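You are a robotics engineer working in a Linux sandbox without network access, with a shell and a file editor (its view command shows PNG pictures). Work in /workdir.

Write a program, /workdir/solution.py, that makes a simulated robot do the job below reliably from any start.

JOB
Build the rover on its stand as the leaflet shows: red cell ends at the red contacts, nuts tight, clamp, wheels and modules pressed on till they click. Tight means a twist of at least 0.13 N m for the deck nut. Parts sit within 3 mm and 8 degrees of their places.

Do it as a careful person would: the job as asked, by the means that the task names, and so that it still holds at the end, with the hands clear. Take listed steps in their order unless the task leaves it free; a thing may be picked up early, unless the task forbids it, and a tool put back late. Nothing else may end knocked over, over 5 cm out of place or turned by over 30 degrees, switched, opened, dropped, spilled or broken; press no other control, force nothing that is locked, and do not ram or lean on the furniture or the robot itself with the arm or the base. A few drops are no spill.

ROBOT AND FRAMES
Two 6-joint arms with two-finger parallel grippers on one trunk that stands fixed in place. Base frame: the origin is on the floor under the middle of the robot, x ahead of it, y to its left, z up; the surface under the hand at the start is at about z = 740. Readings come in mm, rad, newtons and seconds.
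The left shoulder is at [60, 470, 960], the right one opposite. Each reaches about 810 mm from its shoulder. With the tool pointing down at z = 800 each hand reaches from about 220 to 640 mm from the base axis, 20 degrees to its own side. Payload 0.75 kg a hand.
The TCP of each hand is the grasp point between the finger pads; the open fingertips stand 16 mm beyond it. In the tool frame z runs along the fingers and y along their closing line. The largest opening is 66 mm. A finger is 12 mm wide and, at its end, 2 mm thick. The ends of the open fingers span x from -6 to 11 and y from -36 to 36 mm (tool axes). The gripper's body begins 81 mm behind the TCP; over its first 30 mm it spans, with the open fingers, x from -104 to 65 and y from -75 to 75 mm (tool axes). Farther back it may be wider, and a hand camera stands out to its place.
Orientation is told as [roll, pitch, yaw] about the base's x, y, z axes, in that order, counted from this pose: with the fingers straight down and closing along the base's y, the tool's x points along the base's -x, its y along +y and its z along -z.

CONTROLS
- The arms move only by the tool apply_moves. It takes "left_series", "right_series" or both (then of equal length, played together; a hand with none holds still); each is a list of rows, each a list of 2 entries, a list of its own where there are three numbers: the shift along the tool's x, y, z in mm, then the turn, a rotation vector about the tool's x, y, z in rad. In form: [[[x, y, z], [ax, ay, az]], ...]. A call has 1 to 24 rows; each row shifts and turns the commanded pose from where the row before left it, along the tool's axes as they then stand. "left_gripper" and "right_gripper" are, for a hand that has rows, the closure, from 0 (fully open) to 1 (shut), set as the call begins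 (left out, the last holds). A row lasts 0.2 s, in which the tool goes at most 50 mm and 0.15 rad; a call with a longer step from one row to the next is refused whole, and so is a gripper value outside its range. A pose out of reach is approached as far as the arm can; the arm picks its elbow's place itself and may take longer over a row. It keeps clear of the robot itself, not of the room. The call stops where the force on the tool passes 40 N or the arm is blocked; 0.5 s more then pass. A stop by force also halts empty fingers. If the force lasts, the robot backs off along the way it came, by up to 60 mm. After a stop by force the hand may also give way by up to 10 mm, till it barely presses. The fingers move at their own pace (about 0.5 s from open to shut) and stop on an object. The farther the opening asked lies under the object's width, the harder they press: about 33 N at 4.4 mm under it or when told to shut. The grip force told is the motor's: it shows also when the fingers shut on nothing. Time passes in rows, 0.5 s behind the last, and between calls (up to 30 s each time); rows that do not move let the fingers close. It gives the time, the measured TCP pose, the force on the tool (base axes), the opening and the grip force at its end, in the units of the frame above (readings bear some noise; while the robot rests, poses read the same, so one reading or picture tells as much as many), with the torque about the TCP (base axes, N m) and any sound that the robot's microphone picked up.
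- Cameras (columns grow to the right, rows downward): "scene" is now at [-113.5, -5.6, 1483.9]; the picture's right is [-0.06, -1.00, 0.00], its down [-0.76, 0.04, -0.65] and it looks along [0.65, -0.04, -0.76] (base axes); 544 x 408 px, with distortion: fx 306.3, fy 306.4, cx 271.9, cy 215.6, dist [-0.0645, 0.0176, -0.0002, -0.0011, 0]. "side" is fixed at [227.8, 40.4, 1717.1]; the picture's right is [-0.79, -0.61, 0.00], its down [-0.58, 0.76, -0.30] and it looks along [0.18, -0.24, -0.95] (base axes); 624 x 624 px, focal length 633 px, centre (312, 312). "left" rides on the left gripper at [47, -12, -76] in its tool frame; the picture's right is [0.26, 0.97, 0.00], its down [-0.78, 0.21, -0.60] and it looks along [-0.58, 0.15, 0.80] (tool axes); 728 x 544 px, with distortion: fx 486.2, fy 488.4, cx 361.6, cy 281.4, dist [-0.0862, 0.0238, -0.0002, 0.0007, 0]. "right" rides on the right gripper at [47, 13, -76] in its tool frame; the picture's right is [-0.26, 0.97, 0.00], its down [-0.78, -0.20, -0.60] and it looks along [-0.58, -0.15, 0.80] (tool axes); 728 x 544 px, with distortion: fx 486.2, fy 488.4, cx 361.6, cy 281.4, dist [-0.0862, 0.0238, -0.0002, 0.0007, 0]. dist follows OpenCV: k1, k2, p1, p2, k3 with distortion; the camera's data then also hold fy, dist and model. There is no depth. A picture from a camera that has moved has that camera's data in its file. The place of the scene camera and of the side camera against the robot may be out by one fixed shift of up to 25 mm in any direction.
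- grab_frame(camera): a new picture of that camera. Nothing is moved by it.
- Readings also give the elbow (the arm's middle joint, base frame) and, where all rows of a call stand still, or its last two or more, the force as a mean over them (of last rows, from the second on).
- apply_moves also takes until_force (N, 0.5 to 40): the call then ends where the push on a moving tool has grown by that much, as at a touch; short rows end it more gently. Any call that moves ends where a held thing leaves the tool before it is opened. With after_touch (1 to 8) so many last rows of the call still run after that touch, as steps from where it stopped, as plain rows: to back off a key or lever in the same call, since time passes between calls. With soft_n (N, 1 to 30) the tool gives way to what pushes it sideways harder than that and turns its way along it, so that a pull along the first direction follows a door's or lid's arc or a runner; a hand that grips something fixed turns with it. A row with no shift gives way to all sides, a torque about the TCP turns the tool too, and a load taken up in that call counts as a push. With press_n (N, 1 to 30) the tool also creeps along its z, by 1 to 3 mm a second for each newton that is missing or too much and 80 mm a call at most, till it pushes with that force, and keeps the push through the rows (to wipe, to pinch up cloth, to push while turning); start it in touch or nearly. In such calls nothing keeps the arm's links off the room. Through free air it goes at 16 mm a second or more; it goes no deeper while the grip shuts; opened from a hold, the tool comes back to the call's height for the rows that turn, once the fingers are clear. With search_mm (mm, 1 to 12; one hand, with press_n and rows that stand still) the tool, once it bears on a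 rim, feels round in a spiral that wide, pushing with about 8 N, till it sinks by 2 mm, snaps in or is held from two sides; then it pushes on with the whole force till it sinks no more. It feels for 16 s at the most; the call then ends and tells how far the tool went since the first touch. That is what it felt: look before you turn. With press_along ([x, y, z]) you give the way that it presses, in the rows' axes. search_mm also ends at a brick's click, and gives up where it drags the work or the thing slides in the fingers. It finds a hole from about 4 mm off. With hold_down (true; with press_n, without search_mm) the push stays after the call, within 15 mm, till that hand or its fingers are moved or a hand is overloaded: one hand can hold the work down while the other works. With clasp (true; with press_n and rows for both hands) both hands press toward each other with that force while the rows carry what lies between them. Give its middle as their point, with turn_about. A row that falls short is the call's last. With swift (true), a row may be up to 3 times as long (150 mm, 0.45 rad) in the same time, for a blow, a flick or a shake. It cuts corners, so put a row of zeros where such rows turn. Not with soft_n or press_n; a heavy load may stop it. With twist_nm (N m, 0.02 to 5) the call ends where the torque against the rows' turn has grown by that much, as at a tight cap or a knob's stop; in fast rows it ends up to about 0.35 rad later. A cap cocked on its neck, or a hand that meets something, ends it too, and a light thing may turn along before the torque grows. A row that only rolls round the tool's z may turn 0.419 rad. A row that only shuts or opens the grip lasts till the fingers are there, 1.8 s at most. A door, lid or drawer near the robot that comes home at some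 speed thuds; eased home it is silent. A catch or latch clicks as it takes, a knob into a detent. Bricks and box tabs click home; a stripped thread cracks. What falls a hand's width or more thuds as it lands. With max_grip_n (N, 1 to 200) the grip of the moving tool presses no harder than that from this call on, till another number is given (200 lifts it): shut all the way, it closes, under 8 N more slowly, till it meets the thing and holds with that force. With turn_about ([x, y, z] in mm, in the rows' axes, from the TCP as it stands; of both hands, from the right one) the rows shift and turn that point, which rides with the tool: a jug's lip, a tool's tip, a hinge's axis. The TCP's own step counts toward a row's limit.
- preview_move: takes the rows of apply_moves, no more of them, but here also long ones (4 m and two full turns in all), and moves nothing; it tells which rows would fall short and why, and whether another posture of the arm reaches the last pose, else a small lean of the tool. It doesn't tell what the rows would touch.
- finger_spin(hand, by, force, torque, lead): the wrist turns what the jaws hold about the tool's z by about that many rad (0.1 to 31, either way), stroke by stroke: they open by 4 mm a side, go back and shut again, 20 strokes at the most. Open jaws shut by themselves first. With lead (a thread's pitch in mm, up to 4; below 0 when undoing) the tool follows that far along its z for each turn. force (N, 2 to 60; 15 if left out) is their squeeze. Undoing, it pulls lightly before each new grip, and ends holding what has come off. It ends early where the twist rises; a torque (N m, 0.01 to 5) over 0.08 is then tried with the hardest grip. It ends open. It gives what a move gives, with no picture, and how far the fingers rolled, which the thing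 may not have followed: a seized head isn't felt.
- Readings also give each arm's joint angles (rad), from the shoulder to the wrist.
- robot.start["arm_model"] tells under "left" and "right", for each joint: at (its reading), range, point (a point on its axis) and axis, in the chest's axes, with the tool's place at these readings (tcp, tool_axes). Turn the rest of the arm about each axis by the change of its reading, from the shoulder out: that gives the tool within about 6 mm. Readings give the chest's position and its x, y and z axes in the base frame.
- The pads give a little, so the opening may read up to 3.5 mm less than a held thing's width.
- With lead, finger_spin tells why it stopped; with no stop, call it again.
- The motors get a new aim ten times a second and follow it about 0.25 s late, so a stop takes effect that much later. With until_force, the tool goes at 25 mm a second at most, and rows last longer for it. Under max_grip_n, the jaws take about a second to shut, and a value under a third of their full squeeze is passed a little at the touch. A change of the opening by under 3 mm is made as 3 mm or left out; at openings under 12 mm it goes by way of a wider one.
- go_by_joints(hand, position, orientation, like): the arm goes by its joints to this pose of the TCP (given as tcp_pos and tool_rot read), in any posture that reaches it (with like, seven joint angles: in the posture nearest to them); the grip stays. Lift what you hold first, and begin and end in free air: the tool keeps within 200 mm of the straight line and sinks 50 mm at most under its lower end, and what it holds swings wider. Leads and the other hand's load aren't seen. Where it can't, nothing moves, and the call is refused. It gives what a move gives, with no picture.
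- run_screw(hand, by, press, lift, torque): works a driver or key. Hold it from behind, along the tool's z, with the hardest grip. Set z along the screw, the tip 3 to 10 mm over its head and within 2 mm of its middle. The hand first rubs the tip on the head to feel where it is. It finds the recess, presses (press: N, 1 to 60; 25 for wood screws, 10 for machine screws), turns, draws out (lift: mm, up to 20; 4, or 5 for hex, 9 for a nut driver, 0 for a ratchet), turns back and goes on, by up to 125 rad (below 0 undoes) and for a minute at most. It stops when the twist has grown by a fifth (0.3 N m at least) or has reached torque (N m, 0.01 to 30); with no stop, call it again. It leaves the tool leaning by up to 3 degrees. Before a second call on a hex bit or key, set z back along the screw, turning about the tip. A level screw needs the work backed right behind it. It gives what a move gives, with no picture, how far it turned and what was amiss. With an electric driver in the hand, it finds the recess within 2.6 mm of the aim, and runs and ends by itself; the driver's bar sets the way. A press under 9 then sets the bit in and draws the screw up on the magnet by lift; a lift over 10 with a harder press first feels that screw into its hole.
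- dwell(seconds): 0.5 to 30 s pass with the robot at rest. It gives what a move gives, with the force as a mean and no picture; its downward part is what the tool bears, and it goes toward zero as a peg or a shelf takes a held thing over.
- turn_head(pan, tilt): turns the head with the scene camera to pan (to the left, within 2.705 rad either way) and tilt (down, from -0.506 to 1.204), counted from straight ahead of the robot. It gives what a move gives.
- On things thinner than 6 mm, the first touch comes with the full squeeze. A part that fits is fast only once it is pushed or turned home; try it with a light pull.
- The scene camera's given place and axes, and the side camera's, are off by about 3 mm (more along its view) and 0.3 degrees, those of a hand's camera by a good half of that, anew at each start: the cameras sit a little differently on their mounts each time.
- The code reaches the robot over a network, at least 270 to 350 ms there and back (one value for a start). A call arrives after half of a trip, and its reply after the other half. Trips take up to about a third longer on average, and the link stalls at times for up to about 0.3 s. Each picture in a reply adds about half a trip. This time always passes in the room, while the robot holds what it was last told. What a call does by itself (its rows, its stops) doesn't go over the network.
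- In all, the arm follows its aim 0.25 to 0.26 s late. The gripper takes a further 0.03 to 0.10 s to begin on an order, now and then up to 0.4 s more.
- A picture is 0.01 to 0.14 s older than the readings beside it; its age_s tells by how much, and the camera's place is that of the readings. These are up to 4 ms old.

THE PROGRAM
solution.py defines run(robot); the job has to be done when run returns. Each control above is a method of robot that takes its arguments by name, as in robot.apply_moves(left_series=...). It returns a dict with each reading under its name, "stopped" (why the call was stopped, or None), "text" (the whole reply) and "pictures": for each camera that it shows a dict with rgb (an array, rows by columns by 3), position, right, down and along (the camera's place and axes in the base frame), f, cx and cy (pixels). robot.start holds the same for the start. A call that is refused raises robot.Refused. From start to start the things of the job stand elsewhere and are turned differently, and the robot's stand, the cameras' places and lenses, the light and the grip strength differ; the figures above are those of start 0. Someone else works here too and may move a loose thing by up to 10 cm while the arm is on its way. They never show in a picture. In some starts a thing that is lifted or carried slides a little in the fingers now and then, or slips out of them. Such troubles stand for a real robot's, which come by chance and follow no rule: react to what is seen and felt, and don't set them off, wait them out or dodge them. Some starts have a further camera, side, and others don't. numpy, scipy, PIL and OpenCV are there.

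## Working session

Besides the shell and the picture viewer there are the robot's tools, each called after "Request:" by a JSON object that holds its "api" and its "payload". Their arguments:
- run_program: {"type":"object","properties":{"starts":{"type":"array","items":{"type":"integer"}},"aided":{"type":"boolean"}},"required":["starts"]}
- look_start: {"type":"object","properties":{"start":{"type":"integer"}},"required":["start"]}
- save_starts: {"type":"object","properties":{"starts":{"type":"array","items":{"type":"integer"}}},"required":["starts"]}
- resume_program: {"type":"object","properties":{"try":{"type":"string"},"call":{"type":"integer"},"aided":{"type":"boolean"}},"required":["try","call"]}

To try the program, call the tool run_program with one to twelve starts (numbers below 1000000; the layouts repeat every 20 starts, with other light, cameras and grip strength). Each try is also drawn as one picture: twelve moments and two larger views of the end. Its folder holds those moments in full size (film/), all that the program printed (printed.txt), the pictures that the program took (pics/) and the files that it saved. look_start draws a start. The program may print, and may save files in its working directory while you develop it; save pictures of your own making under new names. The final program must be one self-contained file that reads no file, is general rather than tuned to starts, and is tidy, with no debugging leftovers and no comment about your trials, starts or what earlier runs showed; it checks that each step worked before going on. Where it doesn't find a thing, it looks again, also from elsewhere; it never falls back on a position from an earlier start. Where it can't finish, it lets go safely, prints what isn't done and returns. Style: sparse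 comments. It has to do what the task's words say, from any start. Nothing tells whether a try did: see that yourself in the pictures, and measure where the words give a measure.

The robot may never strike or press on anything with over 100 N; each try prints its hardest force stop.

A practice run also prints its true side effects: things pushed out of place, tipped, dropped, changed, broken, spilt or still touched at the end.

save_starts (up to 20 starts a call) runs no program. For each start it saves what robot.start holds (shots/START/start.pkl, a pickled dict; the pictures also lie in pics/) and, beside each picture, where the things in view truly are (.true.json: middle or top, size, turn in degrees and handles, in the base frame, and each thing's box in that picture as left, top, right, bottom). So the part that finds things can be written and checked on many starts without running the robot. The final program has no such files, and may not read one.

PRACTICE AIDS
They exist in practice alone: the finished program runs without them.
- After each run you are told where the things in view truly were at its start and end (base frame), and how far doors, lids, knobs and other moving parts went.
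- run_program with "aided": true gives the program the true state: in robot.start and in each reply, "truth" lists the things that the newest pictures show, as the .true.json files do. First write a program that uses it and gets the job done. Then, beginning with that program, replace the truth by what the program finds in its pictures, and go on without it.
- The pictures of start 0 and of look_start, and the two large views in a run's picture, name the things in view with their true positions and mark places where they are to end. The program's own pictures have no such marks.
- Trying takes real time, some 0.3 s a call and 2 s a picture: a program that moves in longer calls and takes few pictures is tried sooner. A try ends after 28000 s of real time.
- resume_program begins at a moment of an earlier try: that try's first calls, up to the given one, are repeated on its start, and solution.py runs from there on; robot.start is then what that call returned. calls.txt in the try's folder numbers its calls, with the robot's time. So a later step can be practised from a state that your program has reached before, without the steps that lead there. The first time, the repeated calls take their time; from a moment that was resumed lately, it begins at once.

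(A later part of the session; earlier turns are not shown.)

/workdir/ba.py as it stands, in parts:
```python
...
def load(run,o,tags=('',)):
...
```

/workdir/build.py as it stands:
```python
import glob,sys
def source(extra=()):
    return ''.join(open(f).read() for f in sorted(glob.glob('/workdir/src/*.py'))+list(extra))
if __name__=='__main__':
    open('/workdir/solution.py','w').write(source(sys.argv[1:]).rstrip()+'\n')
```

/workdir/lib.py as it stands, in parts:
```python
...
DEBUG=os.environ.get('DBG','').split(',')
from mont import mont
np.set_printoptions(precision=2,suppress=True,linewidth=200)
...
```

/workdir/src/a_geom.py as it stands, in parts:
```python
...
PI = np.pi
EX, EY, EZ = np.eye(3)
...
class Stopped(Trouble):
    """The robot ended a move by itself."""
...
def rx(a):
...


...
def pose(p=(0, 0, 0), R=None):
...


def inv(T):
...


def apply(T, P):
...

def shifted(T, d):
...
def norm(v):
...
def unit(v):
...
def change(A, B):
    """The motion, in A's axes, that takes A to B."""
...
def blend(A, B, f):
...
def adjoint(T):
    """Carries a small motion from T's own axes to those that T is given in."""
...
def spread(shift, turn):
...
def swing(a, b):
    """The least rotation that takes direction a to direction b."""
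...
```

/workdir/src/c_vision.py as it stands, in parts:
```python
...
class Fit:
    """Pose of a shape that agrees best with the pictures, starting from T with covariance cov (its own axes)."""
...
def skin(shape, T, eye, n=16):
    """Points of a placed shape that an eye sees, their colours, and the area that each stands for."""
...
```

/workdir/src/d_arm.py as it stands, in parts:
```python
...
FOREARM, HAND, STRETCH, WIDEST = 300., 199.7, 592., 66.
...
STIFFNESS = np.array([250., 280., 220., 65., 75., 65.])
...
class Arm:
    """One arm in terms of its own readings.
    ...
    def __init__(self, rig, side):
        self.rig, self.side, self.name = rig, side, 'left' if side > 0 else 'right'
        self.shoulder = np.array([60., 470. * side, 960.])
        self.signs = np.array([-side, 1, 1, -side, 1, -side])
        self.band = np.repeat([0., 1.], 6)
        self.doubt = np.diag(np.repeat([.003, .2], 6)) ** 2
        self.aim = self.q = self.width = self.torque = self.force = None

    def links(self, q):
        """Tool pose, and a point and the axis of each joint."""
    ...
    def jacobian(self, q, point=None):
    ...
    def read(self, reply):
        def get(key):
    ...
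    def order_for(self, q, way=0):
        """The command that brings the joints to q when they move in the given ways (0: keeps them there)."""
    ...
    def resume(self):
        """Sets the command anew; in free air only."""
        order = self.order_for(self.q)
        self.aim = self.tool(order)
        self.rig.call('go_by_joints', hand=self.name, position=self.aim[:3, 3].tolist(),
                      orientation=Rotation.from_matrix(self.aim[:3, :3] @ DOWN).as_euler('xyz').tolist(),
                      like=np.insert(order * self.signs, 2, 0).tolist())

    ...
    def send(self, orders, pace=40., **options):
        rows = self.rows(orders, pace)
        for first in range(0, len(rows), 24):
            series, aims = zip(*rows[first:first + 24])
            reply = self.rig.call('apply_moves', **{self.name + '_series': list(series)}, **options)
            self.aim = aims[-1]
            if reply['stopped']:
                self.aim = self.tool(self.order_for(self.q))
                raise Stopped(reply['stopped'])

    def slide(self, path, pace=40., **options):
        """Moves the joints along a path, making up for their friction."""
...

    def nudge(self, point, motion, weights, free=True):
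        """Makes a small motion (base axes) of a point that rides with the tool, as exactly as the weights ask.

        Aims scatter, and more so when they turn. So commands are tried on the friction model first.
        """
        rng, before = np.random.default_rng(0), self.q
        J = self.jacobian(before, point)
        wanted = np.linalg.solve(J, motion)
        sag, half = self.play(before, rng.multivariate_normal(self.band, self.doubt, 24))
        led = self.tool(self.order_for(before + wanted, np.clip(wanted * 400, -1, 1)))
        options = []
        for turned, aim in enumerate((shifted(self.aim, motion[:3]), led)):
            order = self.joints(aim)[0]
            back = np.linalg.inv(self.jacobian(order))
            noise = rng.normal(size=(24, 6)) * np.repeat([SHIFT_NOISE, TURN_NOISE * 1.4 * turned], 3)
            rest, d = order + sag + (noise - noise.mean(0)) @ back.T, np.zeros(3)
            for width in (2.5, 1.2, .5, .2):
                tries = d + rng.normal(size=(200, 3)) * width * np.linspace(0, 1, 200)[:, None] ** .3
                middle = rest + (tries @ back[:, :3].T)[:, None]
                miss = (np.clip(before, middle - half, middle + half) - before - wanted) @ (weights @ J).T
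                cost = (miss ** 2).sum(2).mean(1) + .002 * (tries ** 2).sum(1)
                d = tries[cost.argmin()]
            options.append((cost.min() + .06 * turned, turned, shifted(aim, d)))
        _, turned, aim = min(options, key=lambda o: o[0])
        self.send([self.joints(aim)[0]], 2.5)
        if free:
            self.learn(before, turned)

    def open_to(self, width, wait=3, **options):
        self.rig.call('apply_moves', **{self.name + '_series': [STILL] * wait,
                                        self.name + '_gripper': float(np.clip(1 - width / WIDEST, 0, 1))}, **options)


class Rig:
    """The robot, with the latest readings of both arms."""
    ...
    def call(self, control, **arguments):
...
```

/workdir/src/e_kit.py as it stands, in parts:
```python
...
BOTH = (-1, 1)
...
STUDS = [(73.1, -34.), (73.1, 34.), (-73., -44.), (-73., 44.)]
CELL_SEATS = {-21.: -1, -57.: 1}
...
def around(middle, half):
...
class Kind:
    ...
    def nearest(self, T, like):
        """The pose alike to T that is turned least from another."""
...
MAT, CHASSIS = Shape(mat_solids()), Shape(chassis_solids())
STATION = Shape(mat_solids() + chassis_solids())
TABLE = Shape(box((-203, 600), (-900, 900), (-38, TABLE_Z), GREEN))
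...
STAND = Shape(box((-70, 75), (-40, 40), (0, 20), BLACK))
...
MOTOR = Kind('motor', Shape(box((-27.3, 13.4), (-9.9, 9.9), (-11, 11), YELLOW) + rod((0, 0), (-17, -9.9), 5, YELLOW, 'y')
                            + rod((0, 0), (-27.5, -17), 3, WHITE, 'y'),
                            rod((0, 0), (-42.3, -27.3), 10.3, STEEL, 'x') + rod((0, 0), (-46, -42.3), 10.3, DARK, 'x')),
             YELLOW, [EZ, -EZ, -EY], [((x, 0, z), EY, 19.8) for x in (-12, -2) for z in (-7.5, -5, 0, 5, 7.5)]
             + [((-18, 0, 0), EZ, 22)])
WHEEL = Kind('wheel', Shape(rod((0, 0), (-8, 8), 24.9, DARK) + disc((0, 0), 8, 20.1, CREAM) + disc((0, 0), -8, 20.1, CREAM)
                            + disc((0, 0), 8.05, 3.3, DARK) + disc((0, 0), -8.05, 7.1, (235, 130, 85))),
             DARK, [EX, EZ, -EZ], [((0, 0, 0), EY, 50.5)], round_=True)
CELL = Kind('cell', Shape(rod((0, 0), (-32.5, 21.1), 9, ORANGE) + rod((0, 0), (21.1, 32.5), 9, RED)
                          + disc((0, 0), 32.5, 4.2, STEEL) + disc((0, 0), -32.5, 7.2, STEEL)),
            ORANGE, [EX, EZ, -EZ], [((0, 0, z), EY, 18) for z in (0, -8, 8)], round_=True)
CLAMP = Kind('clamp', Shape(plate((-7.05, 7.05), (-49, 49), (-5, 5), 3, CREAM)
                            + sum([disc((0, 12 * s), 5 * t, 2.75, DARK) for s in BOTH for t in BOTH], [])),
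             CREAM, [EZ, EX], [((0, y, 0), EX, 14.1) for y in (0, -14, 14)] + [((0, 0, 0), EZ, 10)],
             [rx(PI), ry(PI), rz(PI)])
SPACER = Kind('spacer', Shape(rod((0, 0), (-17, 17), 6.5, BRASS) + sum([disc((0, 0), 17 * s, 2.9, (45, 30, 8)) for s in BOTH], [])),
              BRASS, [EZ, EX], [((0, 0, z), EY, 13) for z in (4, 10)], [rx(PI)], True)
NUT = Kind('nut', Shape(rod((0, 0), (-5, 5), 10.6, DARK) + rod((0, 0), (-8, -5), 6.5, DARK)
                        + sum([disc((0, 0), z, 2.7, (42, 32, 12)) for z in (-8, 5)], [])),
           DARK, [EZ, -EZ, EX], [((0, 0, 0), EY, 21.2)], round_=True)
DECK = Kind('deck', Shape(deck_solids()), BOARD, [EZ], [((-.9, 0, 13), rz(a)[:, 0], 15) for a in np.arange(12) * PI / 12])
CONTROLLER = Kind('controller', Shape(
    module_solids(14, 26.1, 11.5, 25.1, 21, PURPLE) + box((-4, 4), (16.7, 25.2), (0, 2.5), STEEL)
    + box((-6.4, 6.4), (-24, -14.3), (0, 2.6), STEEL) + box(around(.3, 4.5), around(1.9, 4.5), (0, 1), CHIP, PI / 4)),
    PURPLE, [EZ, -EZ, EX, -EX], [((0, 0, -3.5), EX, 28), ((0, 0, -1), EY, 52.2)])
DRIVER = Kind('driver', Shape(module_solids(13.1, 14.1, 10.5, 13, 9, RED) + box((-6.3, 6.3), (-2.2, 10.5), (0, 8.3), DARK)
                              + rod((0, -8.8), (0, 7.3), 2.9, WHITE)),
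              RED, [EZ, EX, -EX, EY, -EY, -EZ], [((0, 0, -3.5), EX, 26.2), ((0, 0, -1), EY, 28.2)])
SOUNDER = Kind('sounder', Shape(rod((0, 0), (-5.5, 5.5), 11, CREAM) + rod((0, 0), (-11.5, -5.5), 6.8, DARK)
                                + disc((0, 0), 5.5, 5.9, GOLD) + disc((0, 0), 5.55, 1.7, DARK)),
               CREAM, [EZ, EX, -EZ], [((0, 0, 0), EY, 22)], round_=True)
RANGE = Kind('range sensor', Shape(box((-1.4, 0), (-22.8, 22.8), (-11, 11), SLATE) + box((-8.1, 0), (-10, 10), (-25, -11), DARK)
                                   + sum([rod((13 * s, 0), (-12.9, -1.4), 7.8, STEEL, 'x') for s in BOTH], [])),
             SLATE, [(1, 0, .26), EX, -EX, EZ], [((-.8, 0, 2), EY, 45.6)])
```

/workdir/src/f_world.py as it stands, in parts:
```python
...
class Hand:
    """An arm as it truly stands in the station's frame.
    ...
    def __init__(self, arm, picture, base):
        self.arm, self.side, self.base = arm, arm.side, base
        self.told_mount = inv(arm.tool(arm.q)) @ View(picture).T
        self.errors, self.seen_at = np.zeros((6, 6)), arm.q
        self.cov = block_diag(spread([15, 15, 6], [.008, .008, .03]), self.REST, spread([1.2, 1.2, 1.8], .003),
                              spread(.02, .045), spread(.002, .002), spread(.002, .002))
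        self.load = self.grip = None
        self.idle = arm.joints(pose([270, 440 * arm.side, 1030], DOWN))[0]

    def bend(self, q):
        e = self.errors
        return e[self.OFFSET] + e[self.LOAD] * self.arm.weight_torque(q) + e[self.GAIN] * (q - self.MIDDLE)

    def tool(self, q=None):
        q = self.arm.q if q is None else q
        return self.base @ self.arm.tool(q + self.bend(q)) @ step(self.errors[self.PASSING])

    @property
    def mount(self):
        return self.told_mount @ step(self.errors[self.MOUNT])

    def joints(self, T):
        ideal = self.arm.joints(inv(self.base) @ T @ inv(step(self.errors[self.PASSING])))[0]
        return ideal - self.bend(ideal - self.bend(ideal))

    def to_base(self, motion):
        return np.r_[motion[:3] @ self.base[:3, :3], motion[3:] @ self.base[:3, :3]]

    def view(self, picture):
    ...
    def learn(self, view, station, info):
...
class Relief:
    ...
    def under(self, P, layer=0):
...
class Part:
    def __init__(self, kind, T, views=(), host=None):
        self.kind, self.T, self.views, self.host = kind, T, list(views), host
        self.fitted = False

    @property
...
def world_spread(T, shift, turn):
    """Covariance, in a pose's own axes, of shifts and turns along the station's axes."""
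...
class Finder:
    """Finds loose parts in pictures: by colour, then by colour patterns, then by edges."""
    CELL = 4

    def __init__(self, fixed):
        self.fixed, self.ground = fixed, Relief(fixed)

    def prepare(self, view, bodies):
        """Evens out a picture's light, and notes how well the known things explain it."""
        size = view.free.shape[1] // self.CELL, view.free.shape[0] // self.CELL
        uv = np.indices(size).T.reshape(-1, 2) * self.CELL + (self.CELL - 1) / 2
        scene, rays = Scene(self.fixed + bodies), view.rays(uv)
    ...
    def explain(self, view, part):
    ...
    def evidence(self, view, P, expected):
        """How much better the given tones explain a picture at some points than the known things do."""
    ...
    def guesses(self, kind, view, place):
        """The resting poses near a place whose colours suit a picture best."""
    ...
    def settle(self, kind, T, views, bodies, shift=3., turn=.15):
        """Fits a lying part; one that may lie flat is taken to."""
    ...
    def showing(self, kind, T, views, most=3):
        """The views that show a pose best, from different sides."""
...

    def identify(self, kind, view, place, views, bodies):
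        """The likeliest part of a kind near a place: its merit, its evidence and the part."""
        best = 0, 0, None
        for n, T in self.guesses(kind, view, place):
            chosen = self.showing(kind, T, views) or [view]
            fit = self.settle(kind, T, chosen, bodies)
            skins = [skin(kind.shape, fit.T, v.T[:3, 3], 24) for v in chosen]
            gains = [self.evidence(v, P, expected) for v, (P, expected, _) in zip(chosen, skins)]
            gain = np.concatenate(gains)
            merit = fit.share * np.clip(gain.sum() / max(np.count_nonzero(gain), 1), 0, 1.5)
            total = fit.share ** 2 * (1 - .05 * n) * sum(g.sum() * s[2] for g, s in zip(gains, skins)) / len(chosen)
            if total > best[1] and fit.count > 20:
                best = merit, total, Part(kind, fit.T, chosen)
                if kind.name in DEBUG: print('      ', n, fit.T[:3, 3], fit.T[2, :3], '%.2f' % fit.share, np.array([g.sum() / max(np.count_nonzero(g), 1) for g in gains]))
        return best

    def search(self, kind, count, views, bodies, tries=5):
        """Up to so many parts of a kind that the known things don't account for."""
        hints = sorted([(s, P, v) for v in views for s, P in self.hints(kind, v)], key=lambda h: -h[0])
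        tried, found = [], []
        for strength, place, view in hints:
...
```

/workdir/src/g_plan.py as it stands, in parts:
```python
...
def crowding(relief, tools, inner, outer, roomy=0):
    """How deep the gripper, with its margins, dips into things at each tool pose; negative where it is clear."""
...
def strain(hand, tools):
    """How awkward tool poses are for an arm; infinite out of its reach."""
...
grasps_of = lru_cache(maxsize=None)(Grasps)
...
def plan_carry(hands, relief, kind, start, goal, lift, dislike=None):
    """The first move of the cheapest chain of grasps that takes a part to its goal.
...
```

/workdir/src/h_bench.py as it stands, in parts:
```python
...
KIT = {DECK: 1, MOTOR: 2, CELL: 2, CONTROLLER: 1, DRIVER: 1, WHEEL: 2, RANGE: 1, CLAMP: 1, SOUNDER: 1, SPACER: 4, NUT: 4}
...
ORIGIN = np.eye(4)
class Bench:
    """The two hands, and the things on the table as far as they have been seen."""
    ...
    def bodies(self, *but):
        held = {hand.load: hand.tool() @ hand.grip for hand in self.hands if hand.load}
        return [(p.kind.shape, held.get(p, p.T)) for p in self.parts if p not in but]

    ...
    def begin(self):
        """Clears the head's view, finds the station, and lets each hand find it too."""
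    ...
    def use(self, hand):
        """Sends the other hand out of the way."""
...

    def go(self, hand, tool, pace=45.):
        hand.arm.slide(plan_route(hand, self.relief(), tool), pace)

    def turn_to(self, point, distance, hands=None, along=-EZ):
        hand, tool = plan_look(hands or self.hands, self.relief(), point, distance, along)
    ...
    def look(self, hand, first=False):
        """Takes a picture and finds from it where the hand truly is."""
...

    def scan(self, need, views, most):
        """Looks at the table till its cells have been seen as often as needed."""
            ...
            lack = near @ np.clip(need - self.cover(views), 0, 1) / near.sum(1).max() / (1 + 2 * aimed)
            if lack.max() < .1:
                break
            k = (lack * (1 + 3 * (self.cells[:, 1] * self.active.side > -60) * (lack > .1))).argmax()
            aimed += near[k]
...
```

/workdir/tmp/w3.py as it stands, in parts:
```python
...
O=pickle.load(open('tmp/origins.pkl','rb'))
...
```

```bash
cd /workdir && python3 - <<'E'
s=open('/workdir/src/f_world.py').read()
a=s.index("    def identify("); b=s.index("    def search(")
s=s[:a]+'''    def rate(self, kind, fit, views):
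        """A part as fitted, with how well its edges and colours agree with the pictures."""
        skins = [skin(kind.shape, fit.T, v.T[:3, 3], 24) for v in views]
        gains = [self.evidence(v, P, expected) for v, (P, expected, _) in zip(views, skins)]
        part, gain = Part(kind, fit.T, views), np.concatenate(gains)
        part.merit = fit.share * np.clip(gain.sum() / max(np.count_nonzero(gain), 1), 0, 1.5) * (fit.count > 20)
        part.weight = fit.share ** 2 * sum(g.sum() * s[2] for g, s in zip(gains, skins)) / len(views) * (fit.count > 20)
        return part

    def identify(self, kind, view, place, views, bodies):
        """The likeliest part of a kind near a place."""
        parts = [Part(kind, pose(place))]
        for n, T in self.guesses(kind, view, place):
            chosen = self.showing(kind, T, views) or [view]
            parts.append(self.rate(kind, self.settle(kind, T, chosen, bodies), chosen))
            parts[-1].weight *= 1 - .05 * n
        return max(parts, key=lambda p: p.weight)

    def search(self, kind, count, views, bodies, tries=5):
        """Up to so many parts of a kind that the known things don't account for."""
        hints = sorted([(s, P, v) for v in views for s, P in self.hints(kind, v)], key=lambda h: -h[0])
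        tried, found, parts = [], [], []
        for strength, place, view in hints:
            sure = [p for p in found if p.merit > .6]
            if len(sure) >= count or len(tried) >= count + tries:
                break
            if all(norm(place - p.T[:3, 3]) > kind.size + 3 for p in sure) and sum(norm(place - p) < 14 for p in tried) < 2:
                tried.append(place)
                found.append(self.identify(kind, view, place, views, bodies))
        for part in sorted([p for p in found if p.merit > self.LEAST], key=lambda p: -p.merit):
            if len(parts) < count and all(norm(part.T[:3, 3] - p.T[:3, 3]) > .9 * kind.girth for p in parts):
                parts.append(part)
                for view in views:
                    self.explain(view, part)
        return parts
'''
s=s.replace("    CELL = 4\n","    CELL, LEAST = 4, .2\n")
s=s.replace('''    def __init__(self, kind, T, views=(), host=None):
        self.kind, self.T, self.views, self.host = kind, T, list(views), host
        self.fitted = False
''','''    def __init__(self, kind, T, views=()):
        self.kind, self.T, self.views = kind, T, list(views)
        self.merit = self.weight = 0.
        self.seat = None
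''')
s=s.replace('''    def to_base(self, motion):
        return np.r_[motion[:3] @ self.base[:3, :3], motion[3:] @ self.base[:3, :3]]
''','''    @property
    def held(self):
        return self.tool() @ self.grip
''').replace("self.load = self.grip = None","self.load = self.grip = self.first_grip = self.pinch = None")
open('/workdir/src/f_world.py','w').write(s)

s=open('/workdir/src/d_arm.py').read()
s=s.replace('''    def nudge(self, point, motion, weights, free=True):
        """Makes a small motion (base axes) of a point that rides with the tool, as exactly as the weights ask.
''','''    def nudge(self, q, point, weights, free=True):
        """Makes a small move to q. The weights (base axes) tell which errors count at a point of the tool.
''').replace('''        J = self.jacobian(before, point)
        wanted = np.linalg.solve(J, motion)
''','''        J, wanted = self.jacobian(before, apply(self.tool(before), point)), q - before
''').replace("shifted(self.aim, motion[:3])","shifted(self.aim, J[:3] @ wanted)")
s=s.replace("        self.aim = self.q = self.width = self.torque = self.force = None\n","        self.aim = self.q = self.width = self.torque = self.force = None\n        self.lost = True\n")
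s=s.replace("""        self.aim = self.tool(order)
        self.rig.call('go_by""","""        self.aim, self.lost = self.tool(order), False
        self.rig.call('go_by""")
s=s.replace("self.aim = self.tool(self.order_for(self.q))\n","self.aim, self.lost = self.tool(self.order_for(self.q)), True\n")
s=s.replace('''    def open_to(''','''    def pushing(self, q, point, force, way=None):
        """The command under which the joints, on their way to q, push there with a force (base axes)."""
        J = self.jacobian(q, apply(self.tool(q), point))
        way = np.clip((q - self.q) * 600, -1, 1) if way is None else way
        return self.order_for(q, way) + J[:3].T @ force / 1000 / STIFFNESS

    def open_to(''')
open('/workdir/src/d_arm.py','w').write(s)

s=open('/workdir/src/h_bench.py').read()
s=s.replace("held = {hand.load: hand.tool() @ hand.grip for","held = {hand.load: hand.held for")
s=s.replace('''    def go(self, hand, tool, pace=45.):
''','''    def go(self, hand, tool, pace=45.):
        if hand.arm.lost:
            hand.arm.resume()
''')
s+='''
    def missing(self):
        return {kind: n for kind, count in KIT.items() if (n := count - sum(p.kind is kind for p in self.parts))}

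    def recognise(self, views):
        for view in views:
            self.finder.prepare(view, self.bodies())
        for kind, count in self.missing().items():
            self.parts += self.finder.search(kind, count, views, self.bodies())

    def survey(self, kind=None):
        """Looks over the whole table, and again from elsewhere while parts (of a kind) are missing."""
        views = []
        for need, most in ((1.1, 14), (2.2, 12), (3.3, 10)):
            self.recognise(self.scan(need, views, most))
            if kind not in self.missing() if kind else not self.missing():
                break

    def search_near(self, kind, place, views=()):
        """Looks for a part that is not where it was."""
        views, near = list(views), norm(self.cells - place * [1, 1, 0])
        for need, most in ((0, 0), (1.2 * (near < 45), 2), (1.5 * (near < 120), 5)):
            self.recognise(self.scan(need, views, most, .02))
            if kind not in self.missing():
                return
        self.survey(kind)

    def review(self, part, view):
        """Corrects a lying part's pose by a new view; False if it isn't there."""
        finder, kind, others = self.finder, part.kind, self.bodies(part)
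        finder.prepare(view, others)
        fit = Fit(kind.shape, part.T, spread(1., .025), [view], finder.fixed + others)
        stayed = finder.rate(kind, fit, [view]).merit > finder.LEAST and kind.off(fit.T, part.T)[0] < 2
        views = finder.showing(kind, part.T, part.views, 2) * int(stayed) + [view]
        found = [finder.identify(kind, view, part.T[:3, 3], views, others)] if not stayed or part.merit < .6 else []
        found.append(finder.rate(kind, finder.settle(kind, part.T, views, others), views))
        found[-1].weight *= 1.15
        best = max(found, key=lambda p: p.weight)
        note('review', kind.name, stayed, '%.2f' % best.merit, change(part.T, kind.nearest(best.T, part.T)))
        if best.merit < finder.LEAST:
            return False
        T = kind.nearest(best.T, part.T)
        part.T = Fit(kind.shape, T, world_spread(T, [.25, .25, .1], .003), [view], finder.fixed + others).T
        part.views, part.merit = views, best.merit
        return True
'''
s=s.replace("def scan(self, need, views, most):","def scan(self, need, views, most, least=.1):").replace("if lack.max() < .1:","if lack.max() < least:").replace("(lack > .1))","(lack > least))")
open('/workdir/src/h_bench.py','w').write(s)
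E
cat > src/i_work.py <<'E'


# ---------------------------------------------------------------- picking and placing

class Moved(Trouble):
    """A part is not where it was taken to be."""


class Seat:
    """A part's place on its host (None: the chassis).

    It comes in against `way`; `entry` mm before its place its `tip` may first touch. `push` sends it home.
    """

    def __init__(self, name, kind, T, entry, tip, push=3., clicks=False, way=EZ, host=None):
        self.name, self.kind, self.T, self.entry, self.tip = name, kind, T, entry, tip
        self.push, self.clicks, self.way, self.host = push, clicks, way, host
        self.part = None


class Worker(Bench):
    def __init__(self, rig):
        super().__init__(rig)
        self.chassis = ORIGIN

    def goal(self, seat):
        return (seat.host.part.T if seat.host else self.chassis) @ seat.T

    def steer(self, hand, tool, point=(0, 0, 10), way=EZ, levers=(15, 15), free=True):
        """One small move toward a tool pose; errors along a way count less."""
        along = np.outer(way @ hand.base[:3, :3], way @ hand.base[:3, :3])
        across = np.eye(3) - along
        hand.arm.nudge(hand.joints(tool), point, block_diag(across + .4 * along, levers[0] * across + levers[1] * along), free)

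    def glide(self, hand, tool, pace=12., free=True):
        """A straight move at an easy pace."""
        here, before = hand.tool(), hand.arm.q
        parts = np.linspace(0, 1, 2 + int(norm(tool[:3, 3] - here[:3, 3]) / 15))[1:]
        hand.arm.slide([hand.joints(blend(here, tool, f)) for f in parts], pace)
        if free:
            hand.arm.learn(before, True)

    def opening(self, part, tool, width):
        """A wide opening that still clears the things around."""
        relief = self.relief(part)
        for gap in (16, 12, 9, 7):
            if crowding(relief, tool[None], width, min(width + gap + 1, WIDEST))[0] < 0:
                return min(width + gap, WIDEST)
        return width + 5

    def back_off(self, hand, distance=45.):
        here = hand.tool()
        for lean in (0, .5, 1):
            tool = shifted(here, unit(-here[:3, 2] + lean * EZ) * distance)
            if strain(hand, tool[None])[0] < np.inf:
                return self.glide(hand, tool, 15., False)
        self.glide(hand, here @ pose([0, 0, -15]), free=False)

    def lose(self, part, views=()):
        """Forgets where a part is and looks for it."""
        self.parts.remove(part)
        self.search_near(part.kind, part.T[:3, 3], views)
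        raise Moved(f'the {part.kind.name} had moved')

    def pick(self, hand, part, g):
        grasps, arm = grasps_of(part.kind), hand.arm
        G, width, planned = grasps.poses[g], grasps.width[g], part.T
        self.use(hand)
        if arm.width < WIDEST - 3:
            arm.open_to(WIDEST, 1)
        for back in (part.kind.girth / 4 + 65, 32):
            tool = part.T @ G @ pose([0, 0, -back])
            if back > 40:
                self.go(hand, tool if strain(hand, tool[None])[0] < np.inf else part.T @ G @ pose([0, 0, -40]))
            else:
                if crowding(self.relief(part), tool[None], WIDEST, WIDEST, 1)[0] > -2:
                    arm.open_to(width + 16, 1)
                self.glide(hand, tool, 20.)
            view = self.look(hand)
            if not self.review(part, view):
                self.back_off(hand)
                self.lose(part, [view])
            distance, turn = part.kind.off(part.T, planned)
            if distance > 6 or turn > .15:
                self.back_off(hand, 25)
                raise Moved(f'the {part.kind.name} lay otherwise')
        tool = part.T @ G
        if crowding(self.relief(part), tool[None], width, width + 4)[0] > 1.5:
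            raise Moved(f'no room round the {part.kind.name}')
        arm.open_to(self.opening(part, tool, width), 1)
        self.glide(hand, tool @ pose([0, 0, -13]))
        for back in (8, 3.5, 0, 0, 0):
            miss = change(hand.tool(), tool)
            if back or norm(miss[:3]) > .9:
                self.steer(hand, tool @ pose([0, 0, -back]), way=tool[:3, 2])
        note('at grasp', change(hand.tool(), tool), arm.force)
        arm.open_to(0, 4, max_grip_n=200)
        note('width', arm.width, width)
        if not width - 5 < arm.width < width + 2:
            arm.open_to(width + 10)
            self.back_off(hand)
            part.views = []
            raise Moved(f'the {part.kind.name} was not caught')
        self.take_up(hand, part, grasps.pinch[g])
        self.glide(hand, shifted(hand.tool(), EZ * max(25, self.relief().under(part.T[:3, 3], 3) + 12)), 8., False)

    def take_up(self, hand, part, pinch):
        """Notes how a part sits in the hand, squared and centred by the fingers."""
        middle, closing, width = part.kind.pinches[pinch]
        grip = inv(hand.tool()) @ part.T
        R, centre = grip[:3, :3], apply(grip, middle)
        across = EY - R[:, 2] * R[1, 2] if part.kind.round or part.kind is DECK else R @ closing * np.sign(R[1] @ closing)
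        R = swing(across, EY) @ R
        hand.load, hand.pinch = part, (centre * [1, 0, 1], width)
        hand.grip = hand.first_grip = pose(centre * [1, 0, 1] - R @ middle, R)

    def feel_load(self, hand, view):
        """Finds in a view how the held part sits."""
        part, tool = hand.load, hand.tool()
        if not hand.pinch[1] - 6 < hand.arm.width:
            raise Stopped(f'the {part.kind.name} has left the fingers')
        others = self.finder.fixed + self.bodies(part)
        A = adjoint(inv(hand.first_grip) @ pose(hand.pinch[0]))
        firm, slid = (Fit(part.kind.shape, tool @ hand.first_grip, A @ cov @ A.T, [view], others)
                      for cov in (spread([.5, .9, .5], [.006, .012, .006]), spread([3, 1, 3], [.03, .12, .03])))
        note('load', firm.count, '%.2f %.2f' % (firm.share, slid.share), *[np.linalg.solve(A, change(tool @ hand.first_grip, f.T)) * [1, 1, 1, 1e3, 1e3, 1e3] for f in (firm, slid)])
        if slid.score > 1.12 * firm.score + 3:
            firm, hand.first_grip = slid, inv(tool) @ slid.T
        hand.grip = inv(tool) @ firm.T

    def sense(self, hand, seat):
        """One look at the host and at the held part."""
        view = self.look(hand)
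        if seat and seat.host:
            host = seat.host.part
            fit = Fit(host.kind.shape, host.T, world_spread(host.T, [.6, .6, .2], [.003, .003, .006]), [view],
                      self.finder.fixed + self.bodies(host))
            note('host', fit.count, '%.2f' % fit.share, change(host.T, fit.T))
            host.T = fit.T if fit.share > .3 else host.T
        elif seat:
            fit = Fit(CHASSIS, self.chassis, spread([.4, .4, .1], [.001, .001, .003]), [view], self.bodies() + [(MAT, ORIGIN)])
            note('chassis', fit.count, '%.2f' % fit.share, change(ORIGIN, fit.T))
            self.chassis = fit.T if fit.share > .3 else self.chassis
        if hand.load:
            self.feel_load(hand, view)
        return view

    def release(self, hand):
        part, arm, width = hand.load, hand.arm, hand.pinch[1]
        part.T, part.views, hand.load = hand.held, [], None
        arm.send([arm.order_for(arm.q)], 4.)
        arm.open_to(self.opening(part, hand.tool(), width - 2))
        self.back_off(hand, 40 + part.kind.girth / 4)
        arm.open_to(WIDEST, 1)

    def set_down(self, hand, T):
        """Lays the held part on the table, to take it anew."""
        part = hand.load
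        self.go(hand, shifted(T, 28 * EZ) @ inv(hand.grip), 35.)
        self.sense(hand, None)
        tool = part.kind.nearest(T, hand.held) @ inv(hand.grip)
        self.glide(hand, shifted(tool, 8 * EZ))
        for height in (4, 1, -1.5):
            self.steer(hand, shifted(tool, height * EZ), free=height > 2)
        self.release(hand)
        view = self.look(hand)
        part.merit = 0
        if not self.review(part, view):
            self.lose(part, [view])

    def over(self, hand, seat, height, aside=0.):
        """The tool pose that holds the part over its seat."""
        goal = seat.kind.nearest(self.goal(seat), hand.held)
        return shifted(goal, seat.way * height + aside) @ inv(hand.grip)

    def tip(self, hand, seat):
        """The held part's tip in the tool's frame, its height over its place, and how far aside it is."""
        goal = seat.kind.nearest(self.goal(seat), hand.held)
        tip = -seat.tip * seat.way @ goal[:3, :3]
        off = apply(hand.held, tip) - apply(goal, tip)
        return apply(hand.grip, tip), off @ seat.way, off - seat.way * (off @ seat.way)

    def line_up(self, hand, seat, height, aside=0., free=True):
        size = seat.kind.size
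        self.steer(hand, self.over(hand, seat, height, aside), self.tip(hand, seat)[0], seat.way,
                   (.6 * size, 3 if seat.kind.round else size), free)

    def push(self, hand, seat, force, advance=1.5, aside=None, drag=0.):
        """Pushes the held part toward its place, and if told so draws it aside."""
        tip, height, off = self.tip(hand, seat)
        shift = np.zeros(3) if aside is None else aside - off
        tool = self.over(hand, seat, height - advance, off + shift)
        wrench = (drag * unit(shift) - force * seat.way) @ hand.base[:3, :3]
        hand.arm.send([hand.arm.pushing(hand.joints(tool), tip, wrench)], 3.)
        note('  push %.1f' % force, '%.2f' % self.tip(hand, seat)[1], self.tip(hand, seat)[2], hand.arm.force, self.rig.sounds[-1:])
        return self.tip(hand, seat)[1]

    def insert(self, hand, seat):
        self.go(hand, self.over(hand, seat, seat.entry + 24), 35.)
        self.sense(hand, seat)
        self.glide(hand, self.over(hand, seat, seat.entry + 10))
        self.line_up(hand, seat, seat.entry + 6.5)
        self.sense(hand, seat)
        for height in (4, 1.7, -.5, -3):
            self.line_up(hand, seat, seat.entry + height, free=height > 1)
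            note('  in %.1f' % (seat.entry + height), '%.2f' % self.tip(hand, seat)[1], self.tip(hand, seat)[2], hand.arm.force)
        u = unit(np.cross(seat.way, EX))
        v = np.cross(seat.way, u)
        inside = max(seat.entry - 2.2, 1)
        for k in range(16):
            if self.tip(hand, seat)[1] < inside:
                break
            if k == 6:
                self.sense(hand, seat)
            self.push(hand, seat, 2., .8, (u * np.cos(2.4 * k) + v * np.sin(2.4 * k)) * .4 * np.sqrt(k), 1.)
        height, force = self.tip(hand, seat)[1], 0.
        if height < inside:
            if height > 8:
                self.glide(hand, self.over(hand, seat, 4), 6., False)
            for _ in range(12):
                before, height = height, self.push(hand, seat, force)
                if before - height < .8:
                    if force >= seat.push:
                        break
                    force = min(force + max(2, seat.push / 5), seat.push)
        self.sense(hand, seat)
        note('seated', self.tip(hand, seat)[1:])
        self.release(hand)

    def inspect(self, hand, seat, part):
        """Whether a part that was let go lies in its seat."""
        view, kind = self.sense(hand, seat), part.kind
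        goal = kind.nearest(self.goal(seat), part.T)
        others = self.finder.fixed + self.bodies(part)
        fits = [Fit(kind.shape, T, world_spread(T, shift, turn), [view], others)
                for T, shift, turn in ((goal, [.5, .5, .3], .01), (part.T, 2., .06))]
        note('inspect', *[(f.count, round(f.share, 2), change(goal, f.T) * [1, 1, 1, 1e3, 1e3, 1e3]) for f in fits])
        fit = fits[int(fits[1].score > 1.1 * fits[0].score + 3)]
        part.T = fit.T
        distance, turn = kind.off(fit.T, goal)
        return fit.share > .3 and distance < 1.8 and turn < .09

    def bring(self, seat):
        """Moves a part for a seat one step on; True once it has been put in."""
        goal = self.goal(seat)
        parts = sorted([p for p in self.parts if p.kind is seat.kind and not p.seat],
                       key=lambda p: norm(p.T[:3, 3] - goal[:3, 3]))
        part = parts[0]
        hand, g, part.T, place, final = plan_carry(self.hands, self.relief(part), part.kind, part.T, goal,
                                                   seat.way * (seat.entry + 24))
        G = grasps_of(part.kind).poses[g]
        note('plan', seat.name, hand.arm.name, final, plan_carry.note, (part.T @ G)[:3, 2], (place @ G)[:3, 2], place[:3, 3], G[:3, 3])
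        self.pick(hand, part, g)
        if not final:
            self.set_down(hand, place)
            return False
        self.planned = place
        self.insert(hand, seat)
        good = self.inspect(hand, seat, part)
        note('DONE' if good else 'FAILED', seat.name)
        seat.part, part.seat = part, seat
        return True


def seats():
    """The places of all parts, in the leaflet's order."""
    motors = [Seat('motor', MOTOR, pose([44.3, 40 * s, 35.1], rx(PI * (s > 0))), 13, 11, 4.) for s in BOTH]
    clamp = Seat('clamp', CLAMP, pose([44.2, 0, 51.1]), 6, 5, 25., True)
    wheels = [Seat('wheel', WHEEL, pose([44.3, 65 * s, 35], rx(s * PI / 2)), 10.5, 8, 20., True, s * EY) for s in BOTH]
    cells = [Seat('cell', CELL, pose([x, 0, 33.1], rx(-red * PI / 2)), 15, 9, 8.) for x, red in CELL_SEATS.items()]
    spacers = [Seat('spacer', SPACER, pose([*at, 41.1]), 45, 17, 2.) for at in STUDS]
    deck = Seat('deck', DECK, pose([0, 0, 60.1]), 11, 2, 4.)
    nuts = [Seat('nut', NUT, pose([*at, 68.1]), 9, 8, 3.) for at in STUDS]
    modules = [Seat(kind.name, kind, pose(at), entry, at[2], 25., True, host=deck) for kind, at, entry in (
        (CONTROLLER, (43.1, 0, 13.3), 4.2), (DRIVER, (-9, 33, 13.3), 4.2), (SOUNDER, (-8.9, -34, 11.5), 4.8), (RANGE, (-57, 0, 25), 5.3))]
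    return [*motors, clamp, *wheels, *cells, *spacers, deck, *nuts, *modules]
E
python3 - <<'E'
s=open('/workdir/src/i_work.py').read()
s=s.replace("""        goal = seat.kind.nearest(self.goal(seat), hand.held)
        return shifted""","""        goal = seat.kind.nearest(self.goal(seat), self.planned)
        return shifted""")
open('/workdir/src/i_work.py','w').write(s)
s=open('/workdir/src/i_work.py').read()
s=s.replace("tool = part.kind.nearest(T, hand.held) @ inv(hand.grip)","tool = T @ inv(hand.grip)")
open('/workdir/src/i_work.py','w').write(s)
s=open('/workdir/lib.py').read()
s=s.replace("from mont import","note=lambda *a:None\nfrom mont import")
open('/workdir/lib.py','w').write(s)
E
cat > exp/dev.py <<'E'


import os, pickle, time, traceback, json
np.set_printoptions(precision=2, suppress=True, linewidth=220)
_T0 = time.time(); _OUT = open('out.txt', 'w') if 'runs' in os.getcwd() else None; _N = [0, 0]
def note(*a): print('%3d' % _N[0], *a, file=_OUT, flush=True)
_NAMED = {k: v for k, v in globals().items() if isinstance(v, (Kind, Shape))}
_NAMED.update({k + '.shape': v.shape for k, v in _NAMED.items() if isinstance(v, Kind)})
class _P(pickle.Pickler):
    def persistent_id(self, o):
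        if isinstance(o, _Spy): return 'robot'
        if isinstance(o, Finder): return 'finder'
        if isinstance(o, type) and o.__name__ in globals(): return 'class ' + o.__name__
        for k, v in _NAMED.items():
            if v is o: return k
class _U(pickle.Unpickler):
    def persistent_load(self, k):
        if k == 'robot': return self.robot
        if k == 'finder': return Finder([(STATION, ORIGIN), (TABLE, ORIGIN), (STAND, ORIGIN)])
        return globals()[k[6:]] if k.startswith('class ') else _NAMED[k]
class _Spy:
    def __init__(self, robot): self.r = robot; self.start = robot.start; self.Refused = robot.Refused; self.truth = None
    def __getattr__(self, name):
        def f(**k):
            r = getattr(self.r, name)(**k); _N[0] += 1
            if name == 'grab_frame': self.truth = r.get('truth')
            elif r.get('stopped') or 'ound' in r['text'] or 'lick' in r['text']: note('  >>', name, r.get('stopped'), [l for l in r['text'].splitlines() if 'ound' in l or 'lick' in l or 'icrophone' in l])
            return r
        return f
def save(w, S, tag):
    w._relief = (None, None)
    with open('state_%s.pkl' % tag, 'wb') as f: _P(f).dump((w, S, _N[0]))
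    note('== saved', tag, 'call', _N[0], 'real %.0f' % (time.time() - _T0), 'cpu %.0f' % time.process_time())
_look = Bench.look
def _logged(self, hand, first=False):
    v = _look(self, hand, first); f = v.__dict__.pop('fit')
    if f.share < .45: note('weak look', f.count, '%.2f' % f.share)
    v.call = _N[0]
    with open('views.log', 'ab') as o: pickle.dump(dict(call=_N[0], hand=hand.arm.name, T=v.T, tool=hand.tool(), width=hand.arm.width, load=hand.load and (hand.load.kind.name, hand.held), parts=[(p.kind.name, p.T, bool(p.seat)) for p in self.parts if p is not hand.load], truth=self.rig.robot.truth, base=hand.base, mount=hand.mount), o)
    return v
Bench.look = _logged
def session(robot, cls):
    spy = _Spy(robot); cfg = json.load(open('/workdir/exp/cfg.json'))
    if cfg.get('resume'):
        u = _U(open('/workdir/runs/%s/state_%s.pkl' % tuple(cfg['resume']), 'rb')); u.robot = spy; w, S, _N[0] = u.load(); w.__class__ = cls
        for old, new in zip(S, seats()):
            for k in ('T', 'entry', 'tip', 'push', 'clicks'): setattr(old, k, getattr(new, k))
    else:
        w = cls(Rig(spy)); S = seats(); w.begin(); w.survey()
        for p in w.parts: note(p.kind.name, '%.2f' % p.merit, p.T[:3, 3], p.T[2, :3])
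        note('missing', [k.name for k in w.missing()]); save(w, S, 's')
    return w, S, cfg
E
cat > exp/r1.py <<'E'
def run(robot):
    try:
        w, S, cfg = session(robot, Worker)
        for i in cfg['steps']:
            for attempt in range(6):
                try:
                    if w.bring(S[i]): break
                except Moved as e: note('MOVED', e)
            save(w, S, i)
    except Exception: note(traceback.format_exc())
E
echo '{"steps":[0,1,2]}' > exp/cfg.json; python3 build.py exp/dev.py exp/r1.py; python3 -c "import solution"
cat > tmp/p1.py <<'E'
import sys; sys.path.insert(0,'tmp')
from w3 import *
class FakeRig: pass
def bench(s,found):
    b=Worker.__new__(Worker); b.parts=[Part(next(k for k in KIT if k.name==n),T) for n,T in found]; b._relief=(None,None); b.hands=[]; b.chassis=ORIGIN
    st=pickle.load(open(f'shots/0/start.pkl','rb'))
    for side in (1,-1):
        a=Arm(None,side); a.read(st); b.hands.append(Hand(a,st['pictures'][a.name],pose([-O[s][0],-O[s][1],-748])))
    return b
if __name__=='__main__':
  for k in KIT: t=time.time(); print(k.name,len(grasps_of(k).poses),'%.1fs'%(time.time()-t),end='; ')
  for run,found in pickle.load(open('tmp/found.pkl','rb')).items():
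    s=int(run.split('start')[1])%20; b=bench(s,found); print('\n',run,O[s],end=' ')
    for seat in seats():
        goal=b.goal(seat); t=time.time(); line=''
        part=min([p for p in b.parts if p.kind is seat.kind and not p.seat],key=lambda p:norm(p.T[:3,3]-goal[:3,3]))
        try:
            for _ in range(4):
                hand,g,part.T,place,final=plan_carry(b.hands,b.relief(part),part.kind,part.T,goal,seat.way*(seat.entry+24)); part.T=place
                line+=hand.arm.name[0]+('%.1f'%plan_carry.note[0])
                if final: break
        except Trouble as e: line+='!!'+str(e)[:6]
        part.T=goal; part.seat=seat; seat.part=part; print(seat.name[:3],line+('(%.0fs)'%(time.time()-t))*(time.time()-t>2),end=' | ',flush=True)
E
./py tmp/w3.py > tmp/o.txt; cat tmp/o.txt;  ./py tmp/p1.py
```

```text
014_start0 dec:0.66 mot:0.80,0.70 cel:1.10,1.04 con:0.81 dri:0.91 whe:0.75,0.62 ran:0.85 cla:1.38 sou:0.77 spa:0.79,0.77,0.74,0.56 nut:0.79,0.62,0.59,0.52 11s
014_start10 dec:0.72 mot:0.82,0.79 cel:0.99,0.78 con:0.85 dri:0.89 whe:0.72,0.65 ran:0.46 cla:0.62 sou:0.42 spa:0.93,0.92,0.87,0.38 nut:0.65,0.62,0.62,0.61 16s
015_start21 dec:0.71 mot:0.95,0.90 cel:1.06,1.03 con:0.88 dri:0.86 whe:0.82,0.61 ran:0.73 cla:1.23 sou:0.73 spa:0.98,0.84,0.69,0.47 nut:0.85,0.84,0.82,0.80 10s
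015_start26 dec:0.78 mot:0.95,0.70 cel:1.05,1.03 con:1.02 dri:0.83 whe:0.82,0.55 ran:0.71 cla:1.31 sou:0.74 spa:0.90,0.87,0.83,0.60 nut:0.88,0.74,0.73,0.67 9s
015_start31 dec:0.75 mot:0.82,0.69 cel:0.96,0.87 con:0.90 dri:0.88 whe:0.82,0.61 ran:0.73 cla:1.05 sou:0.74 spa:1.03,0.80,0.68,0.45 nut:0.82,0.67,0.67,0.54 11s
015_start37 dec:0.74 mot:0.85,0.67 cel:1.10,1.03 con:0.94 dri:0.87 whe:0.72,0.51 ran:0.75 cla:1.09 sou:0.90 spa:0.88,0.86,0.80,0.53 nut:0.69,0.63,0.61,0.55 14s
015_start38 dec:0.73 mot:0.80,0.68 cel:1.04,0.91 con:0.85 dri:1.05 whe:0.80,0.68 ran:0.69 cla:0.63 sou:0.67 spa:0.92,0.89,0.71,0.67 nut:0.84,0.73,0.64,0.59 MISS clamp[ 109. -132.    5.] 12s
015_start39 dec:0.67 mot:0.76,0.67 cel:0.90,0.87 con:0.87 dri:0.92 whe:0.83,0.49 ran:0.71 cla:0.99 sou:0.85 spa:0.95,0.93,0.69,0.66 nut:0.97,0.81,0.70,0.66 10s
deck 1341 0.9s; motor 734 0.5s; cell 756 0.1s; controller 558 0.1s; driver 576 0.1s; wheel 288 0.1s; range sensor 288 0.0s; clamp 696 0.2s; sounder 288 0.0s; spacer 570 0.1s; nut 288 0.0s; 
 014_start0 (460, -140) mot r1.2 | mot r2.2 | cla r3.7 | whe r0.3 | whe l1.9 | cel r3.6 | cel l8.0r0.6 | spa r0.3 | spa r9.3r0.3(2s) | spa r0.2 | spa r0.2 | dec l2.3 | nut r0.8 | nut r0.8 | nut r0.8 | nut r0.8 | con l4.6r0.3 | dri r1.9 | sou r0.9 | ran r8.7r2.4 | 
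 014_start10 (560, 10) mot !!no gra | mot !!no gra | cla !!no gra | whe r1.6 | whe l1.5 | cel l7.0 | cel l7.9 | spa !!no gra | spa !!no gra | spa r0.3 | spa r0.8 | dec l0.7 | nut r5.1 | nut r8.5l3.7 | nut r0.8 | nut r1.7 | con l15.4l6.6 | dri l1.3 | sou r1.6 | ran r10.1r1.3 | 
 015_start21 (410, -40) mot r1.2 | mot l2.2 | cla r1.9 | whe r0.3 | whe l0.3 | cel l2.2 | cel l2.2 | spa r0.3 | spa r0.8 | spa r0.2 | spa r0.2 | dec l0.3 | nut r0.8 | nut r1.0 | nut r0.8 | nut r1.3 | con l2.5 | dri l1.4 | sou r8.8r3.4 | ran r9.2r3.8 | 
 015_start26 (510, -90) mot r1.5 | mot l11.0r3.8 | cla r3.7 | whe r0.4 | whe l1.8 | cel l7.4r0.8 | cel !!no gra | spa r0.6 | spa r1.7 | spa r0.2 | spa r0.2 | dec l1.6 | nut r1.1 | nut r1.7 | nut r0.8 | nut r0.8 | con l5.1r0.6 | dri l5.5r1.2 | sou r9.3r3.3 | ran r9.3r0.3 | 
 015_start31 (410, 10) mot r1.4 | mot l1.3 | cla r2.5 | whe r0.3 | whe l0.3 | cel l0.9 | cel l1.5 | spa r0.5 | spa r2.2 | spa r0.2 | spa r0.2 | dec l0.2 | nut r1.1 | nut r1.6 | nut r0.8 | nut r0.8 | con l0.6 | dri l1.2 | sou r8.9r3.9 | ran r9.5r0.2 | 
 015_start37 (460, -140) mot r1.2 | mot r2.2 | cla r2.6 | whe r0.3 | whe l1.9 | cel r3.6 | cel l8.0r0.6 | spa r0.3 | spa r0.3 | spa r0.2 | spa r0.2 | dec l2.3 | nut r0.8 | nut r0.8 | nut r0.8 | nut r0.8 | con l5.4r0.3 | dri r1.8 | sou r0.9 | ran r6.9r2.4 | 
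 015_start38 (560, 10) mot !!no gra | mot !!no gra | cla !!no gra | whe r1.6 | whe l1.5 | cel l7.1 | cel l7.9 | spa !!no gra | spa !!no gra | spa r0.3 | spa r3.7 | dec l0.7 | nut r5.1 | nut r8.5l3.7 | nut r0.8 | nut r1.5 | con l20.4l15.4l6.6 | dri l4.2 | sou r10.3r3.3 | ran r12.9r1.3 | 
 015_start39 (460, -40) mot r1.3 | mot l2.9 | cla r2.3 | whe r0.3 | whe l0.6 | cel l3.9 | cel l4.8 | spa r0.4 | spa r1.8 | spa r0.2 | spa r0.2 | dec l0.4 | nut r1.1 | nut r1.4 | nut r0.9 | nut r1.3 | con l5.6r0.9 | dri l3.7 | sou r1.1 | ran r9.8l0.7 | 
```

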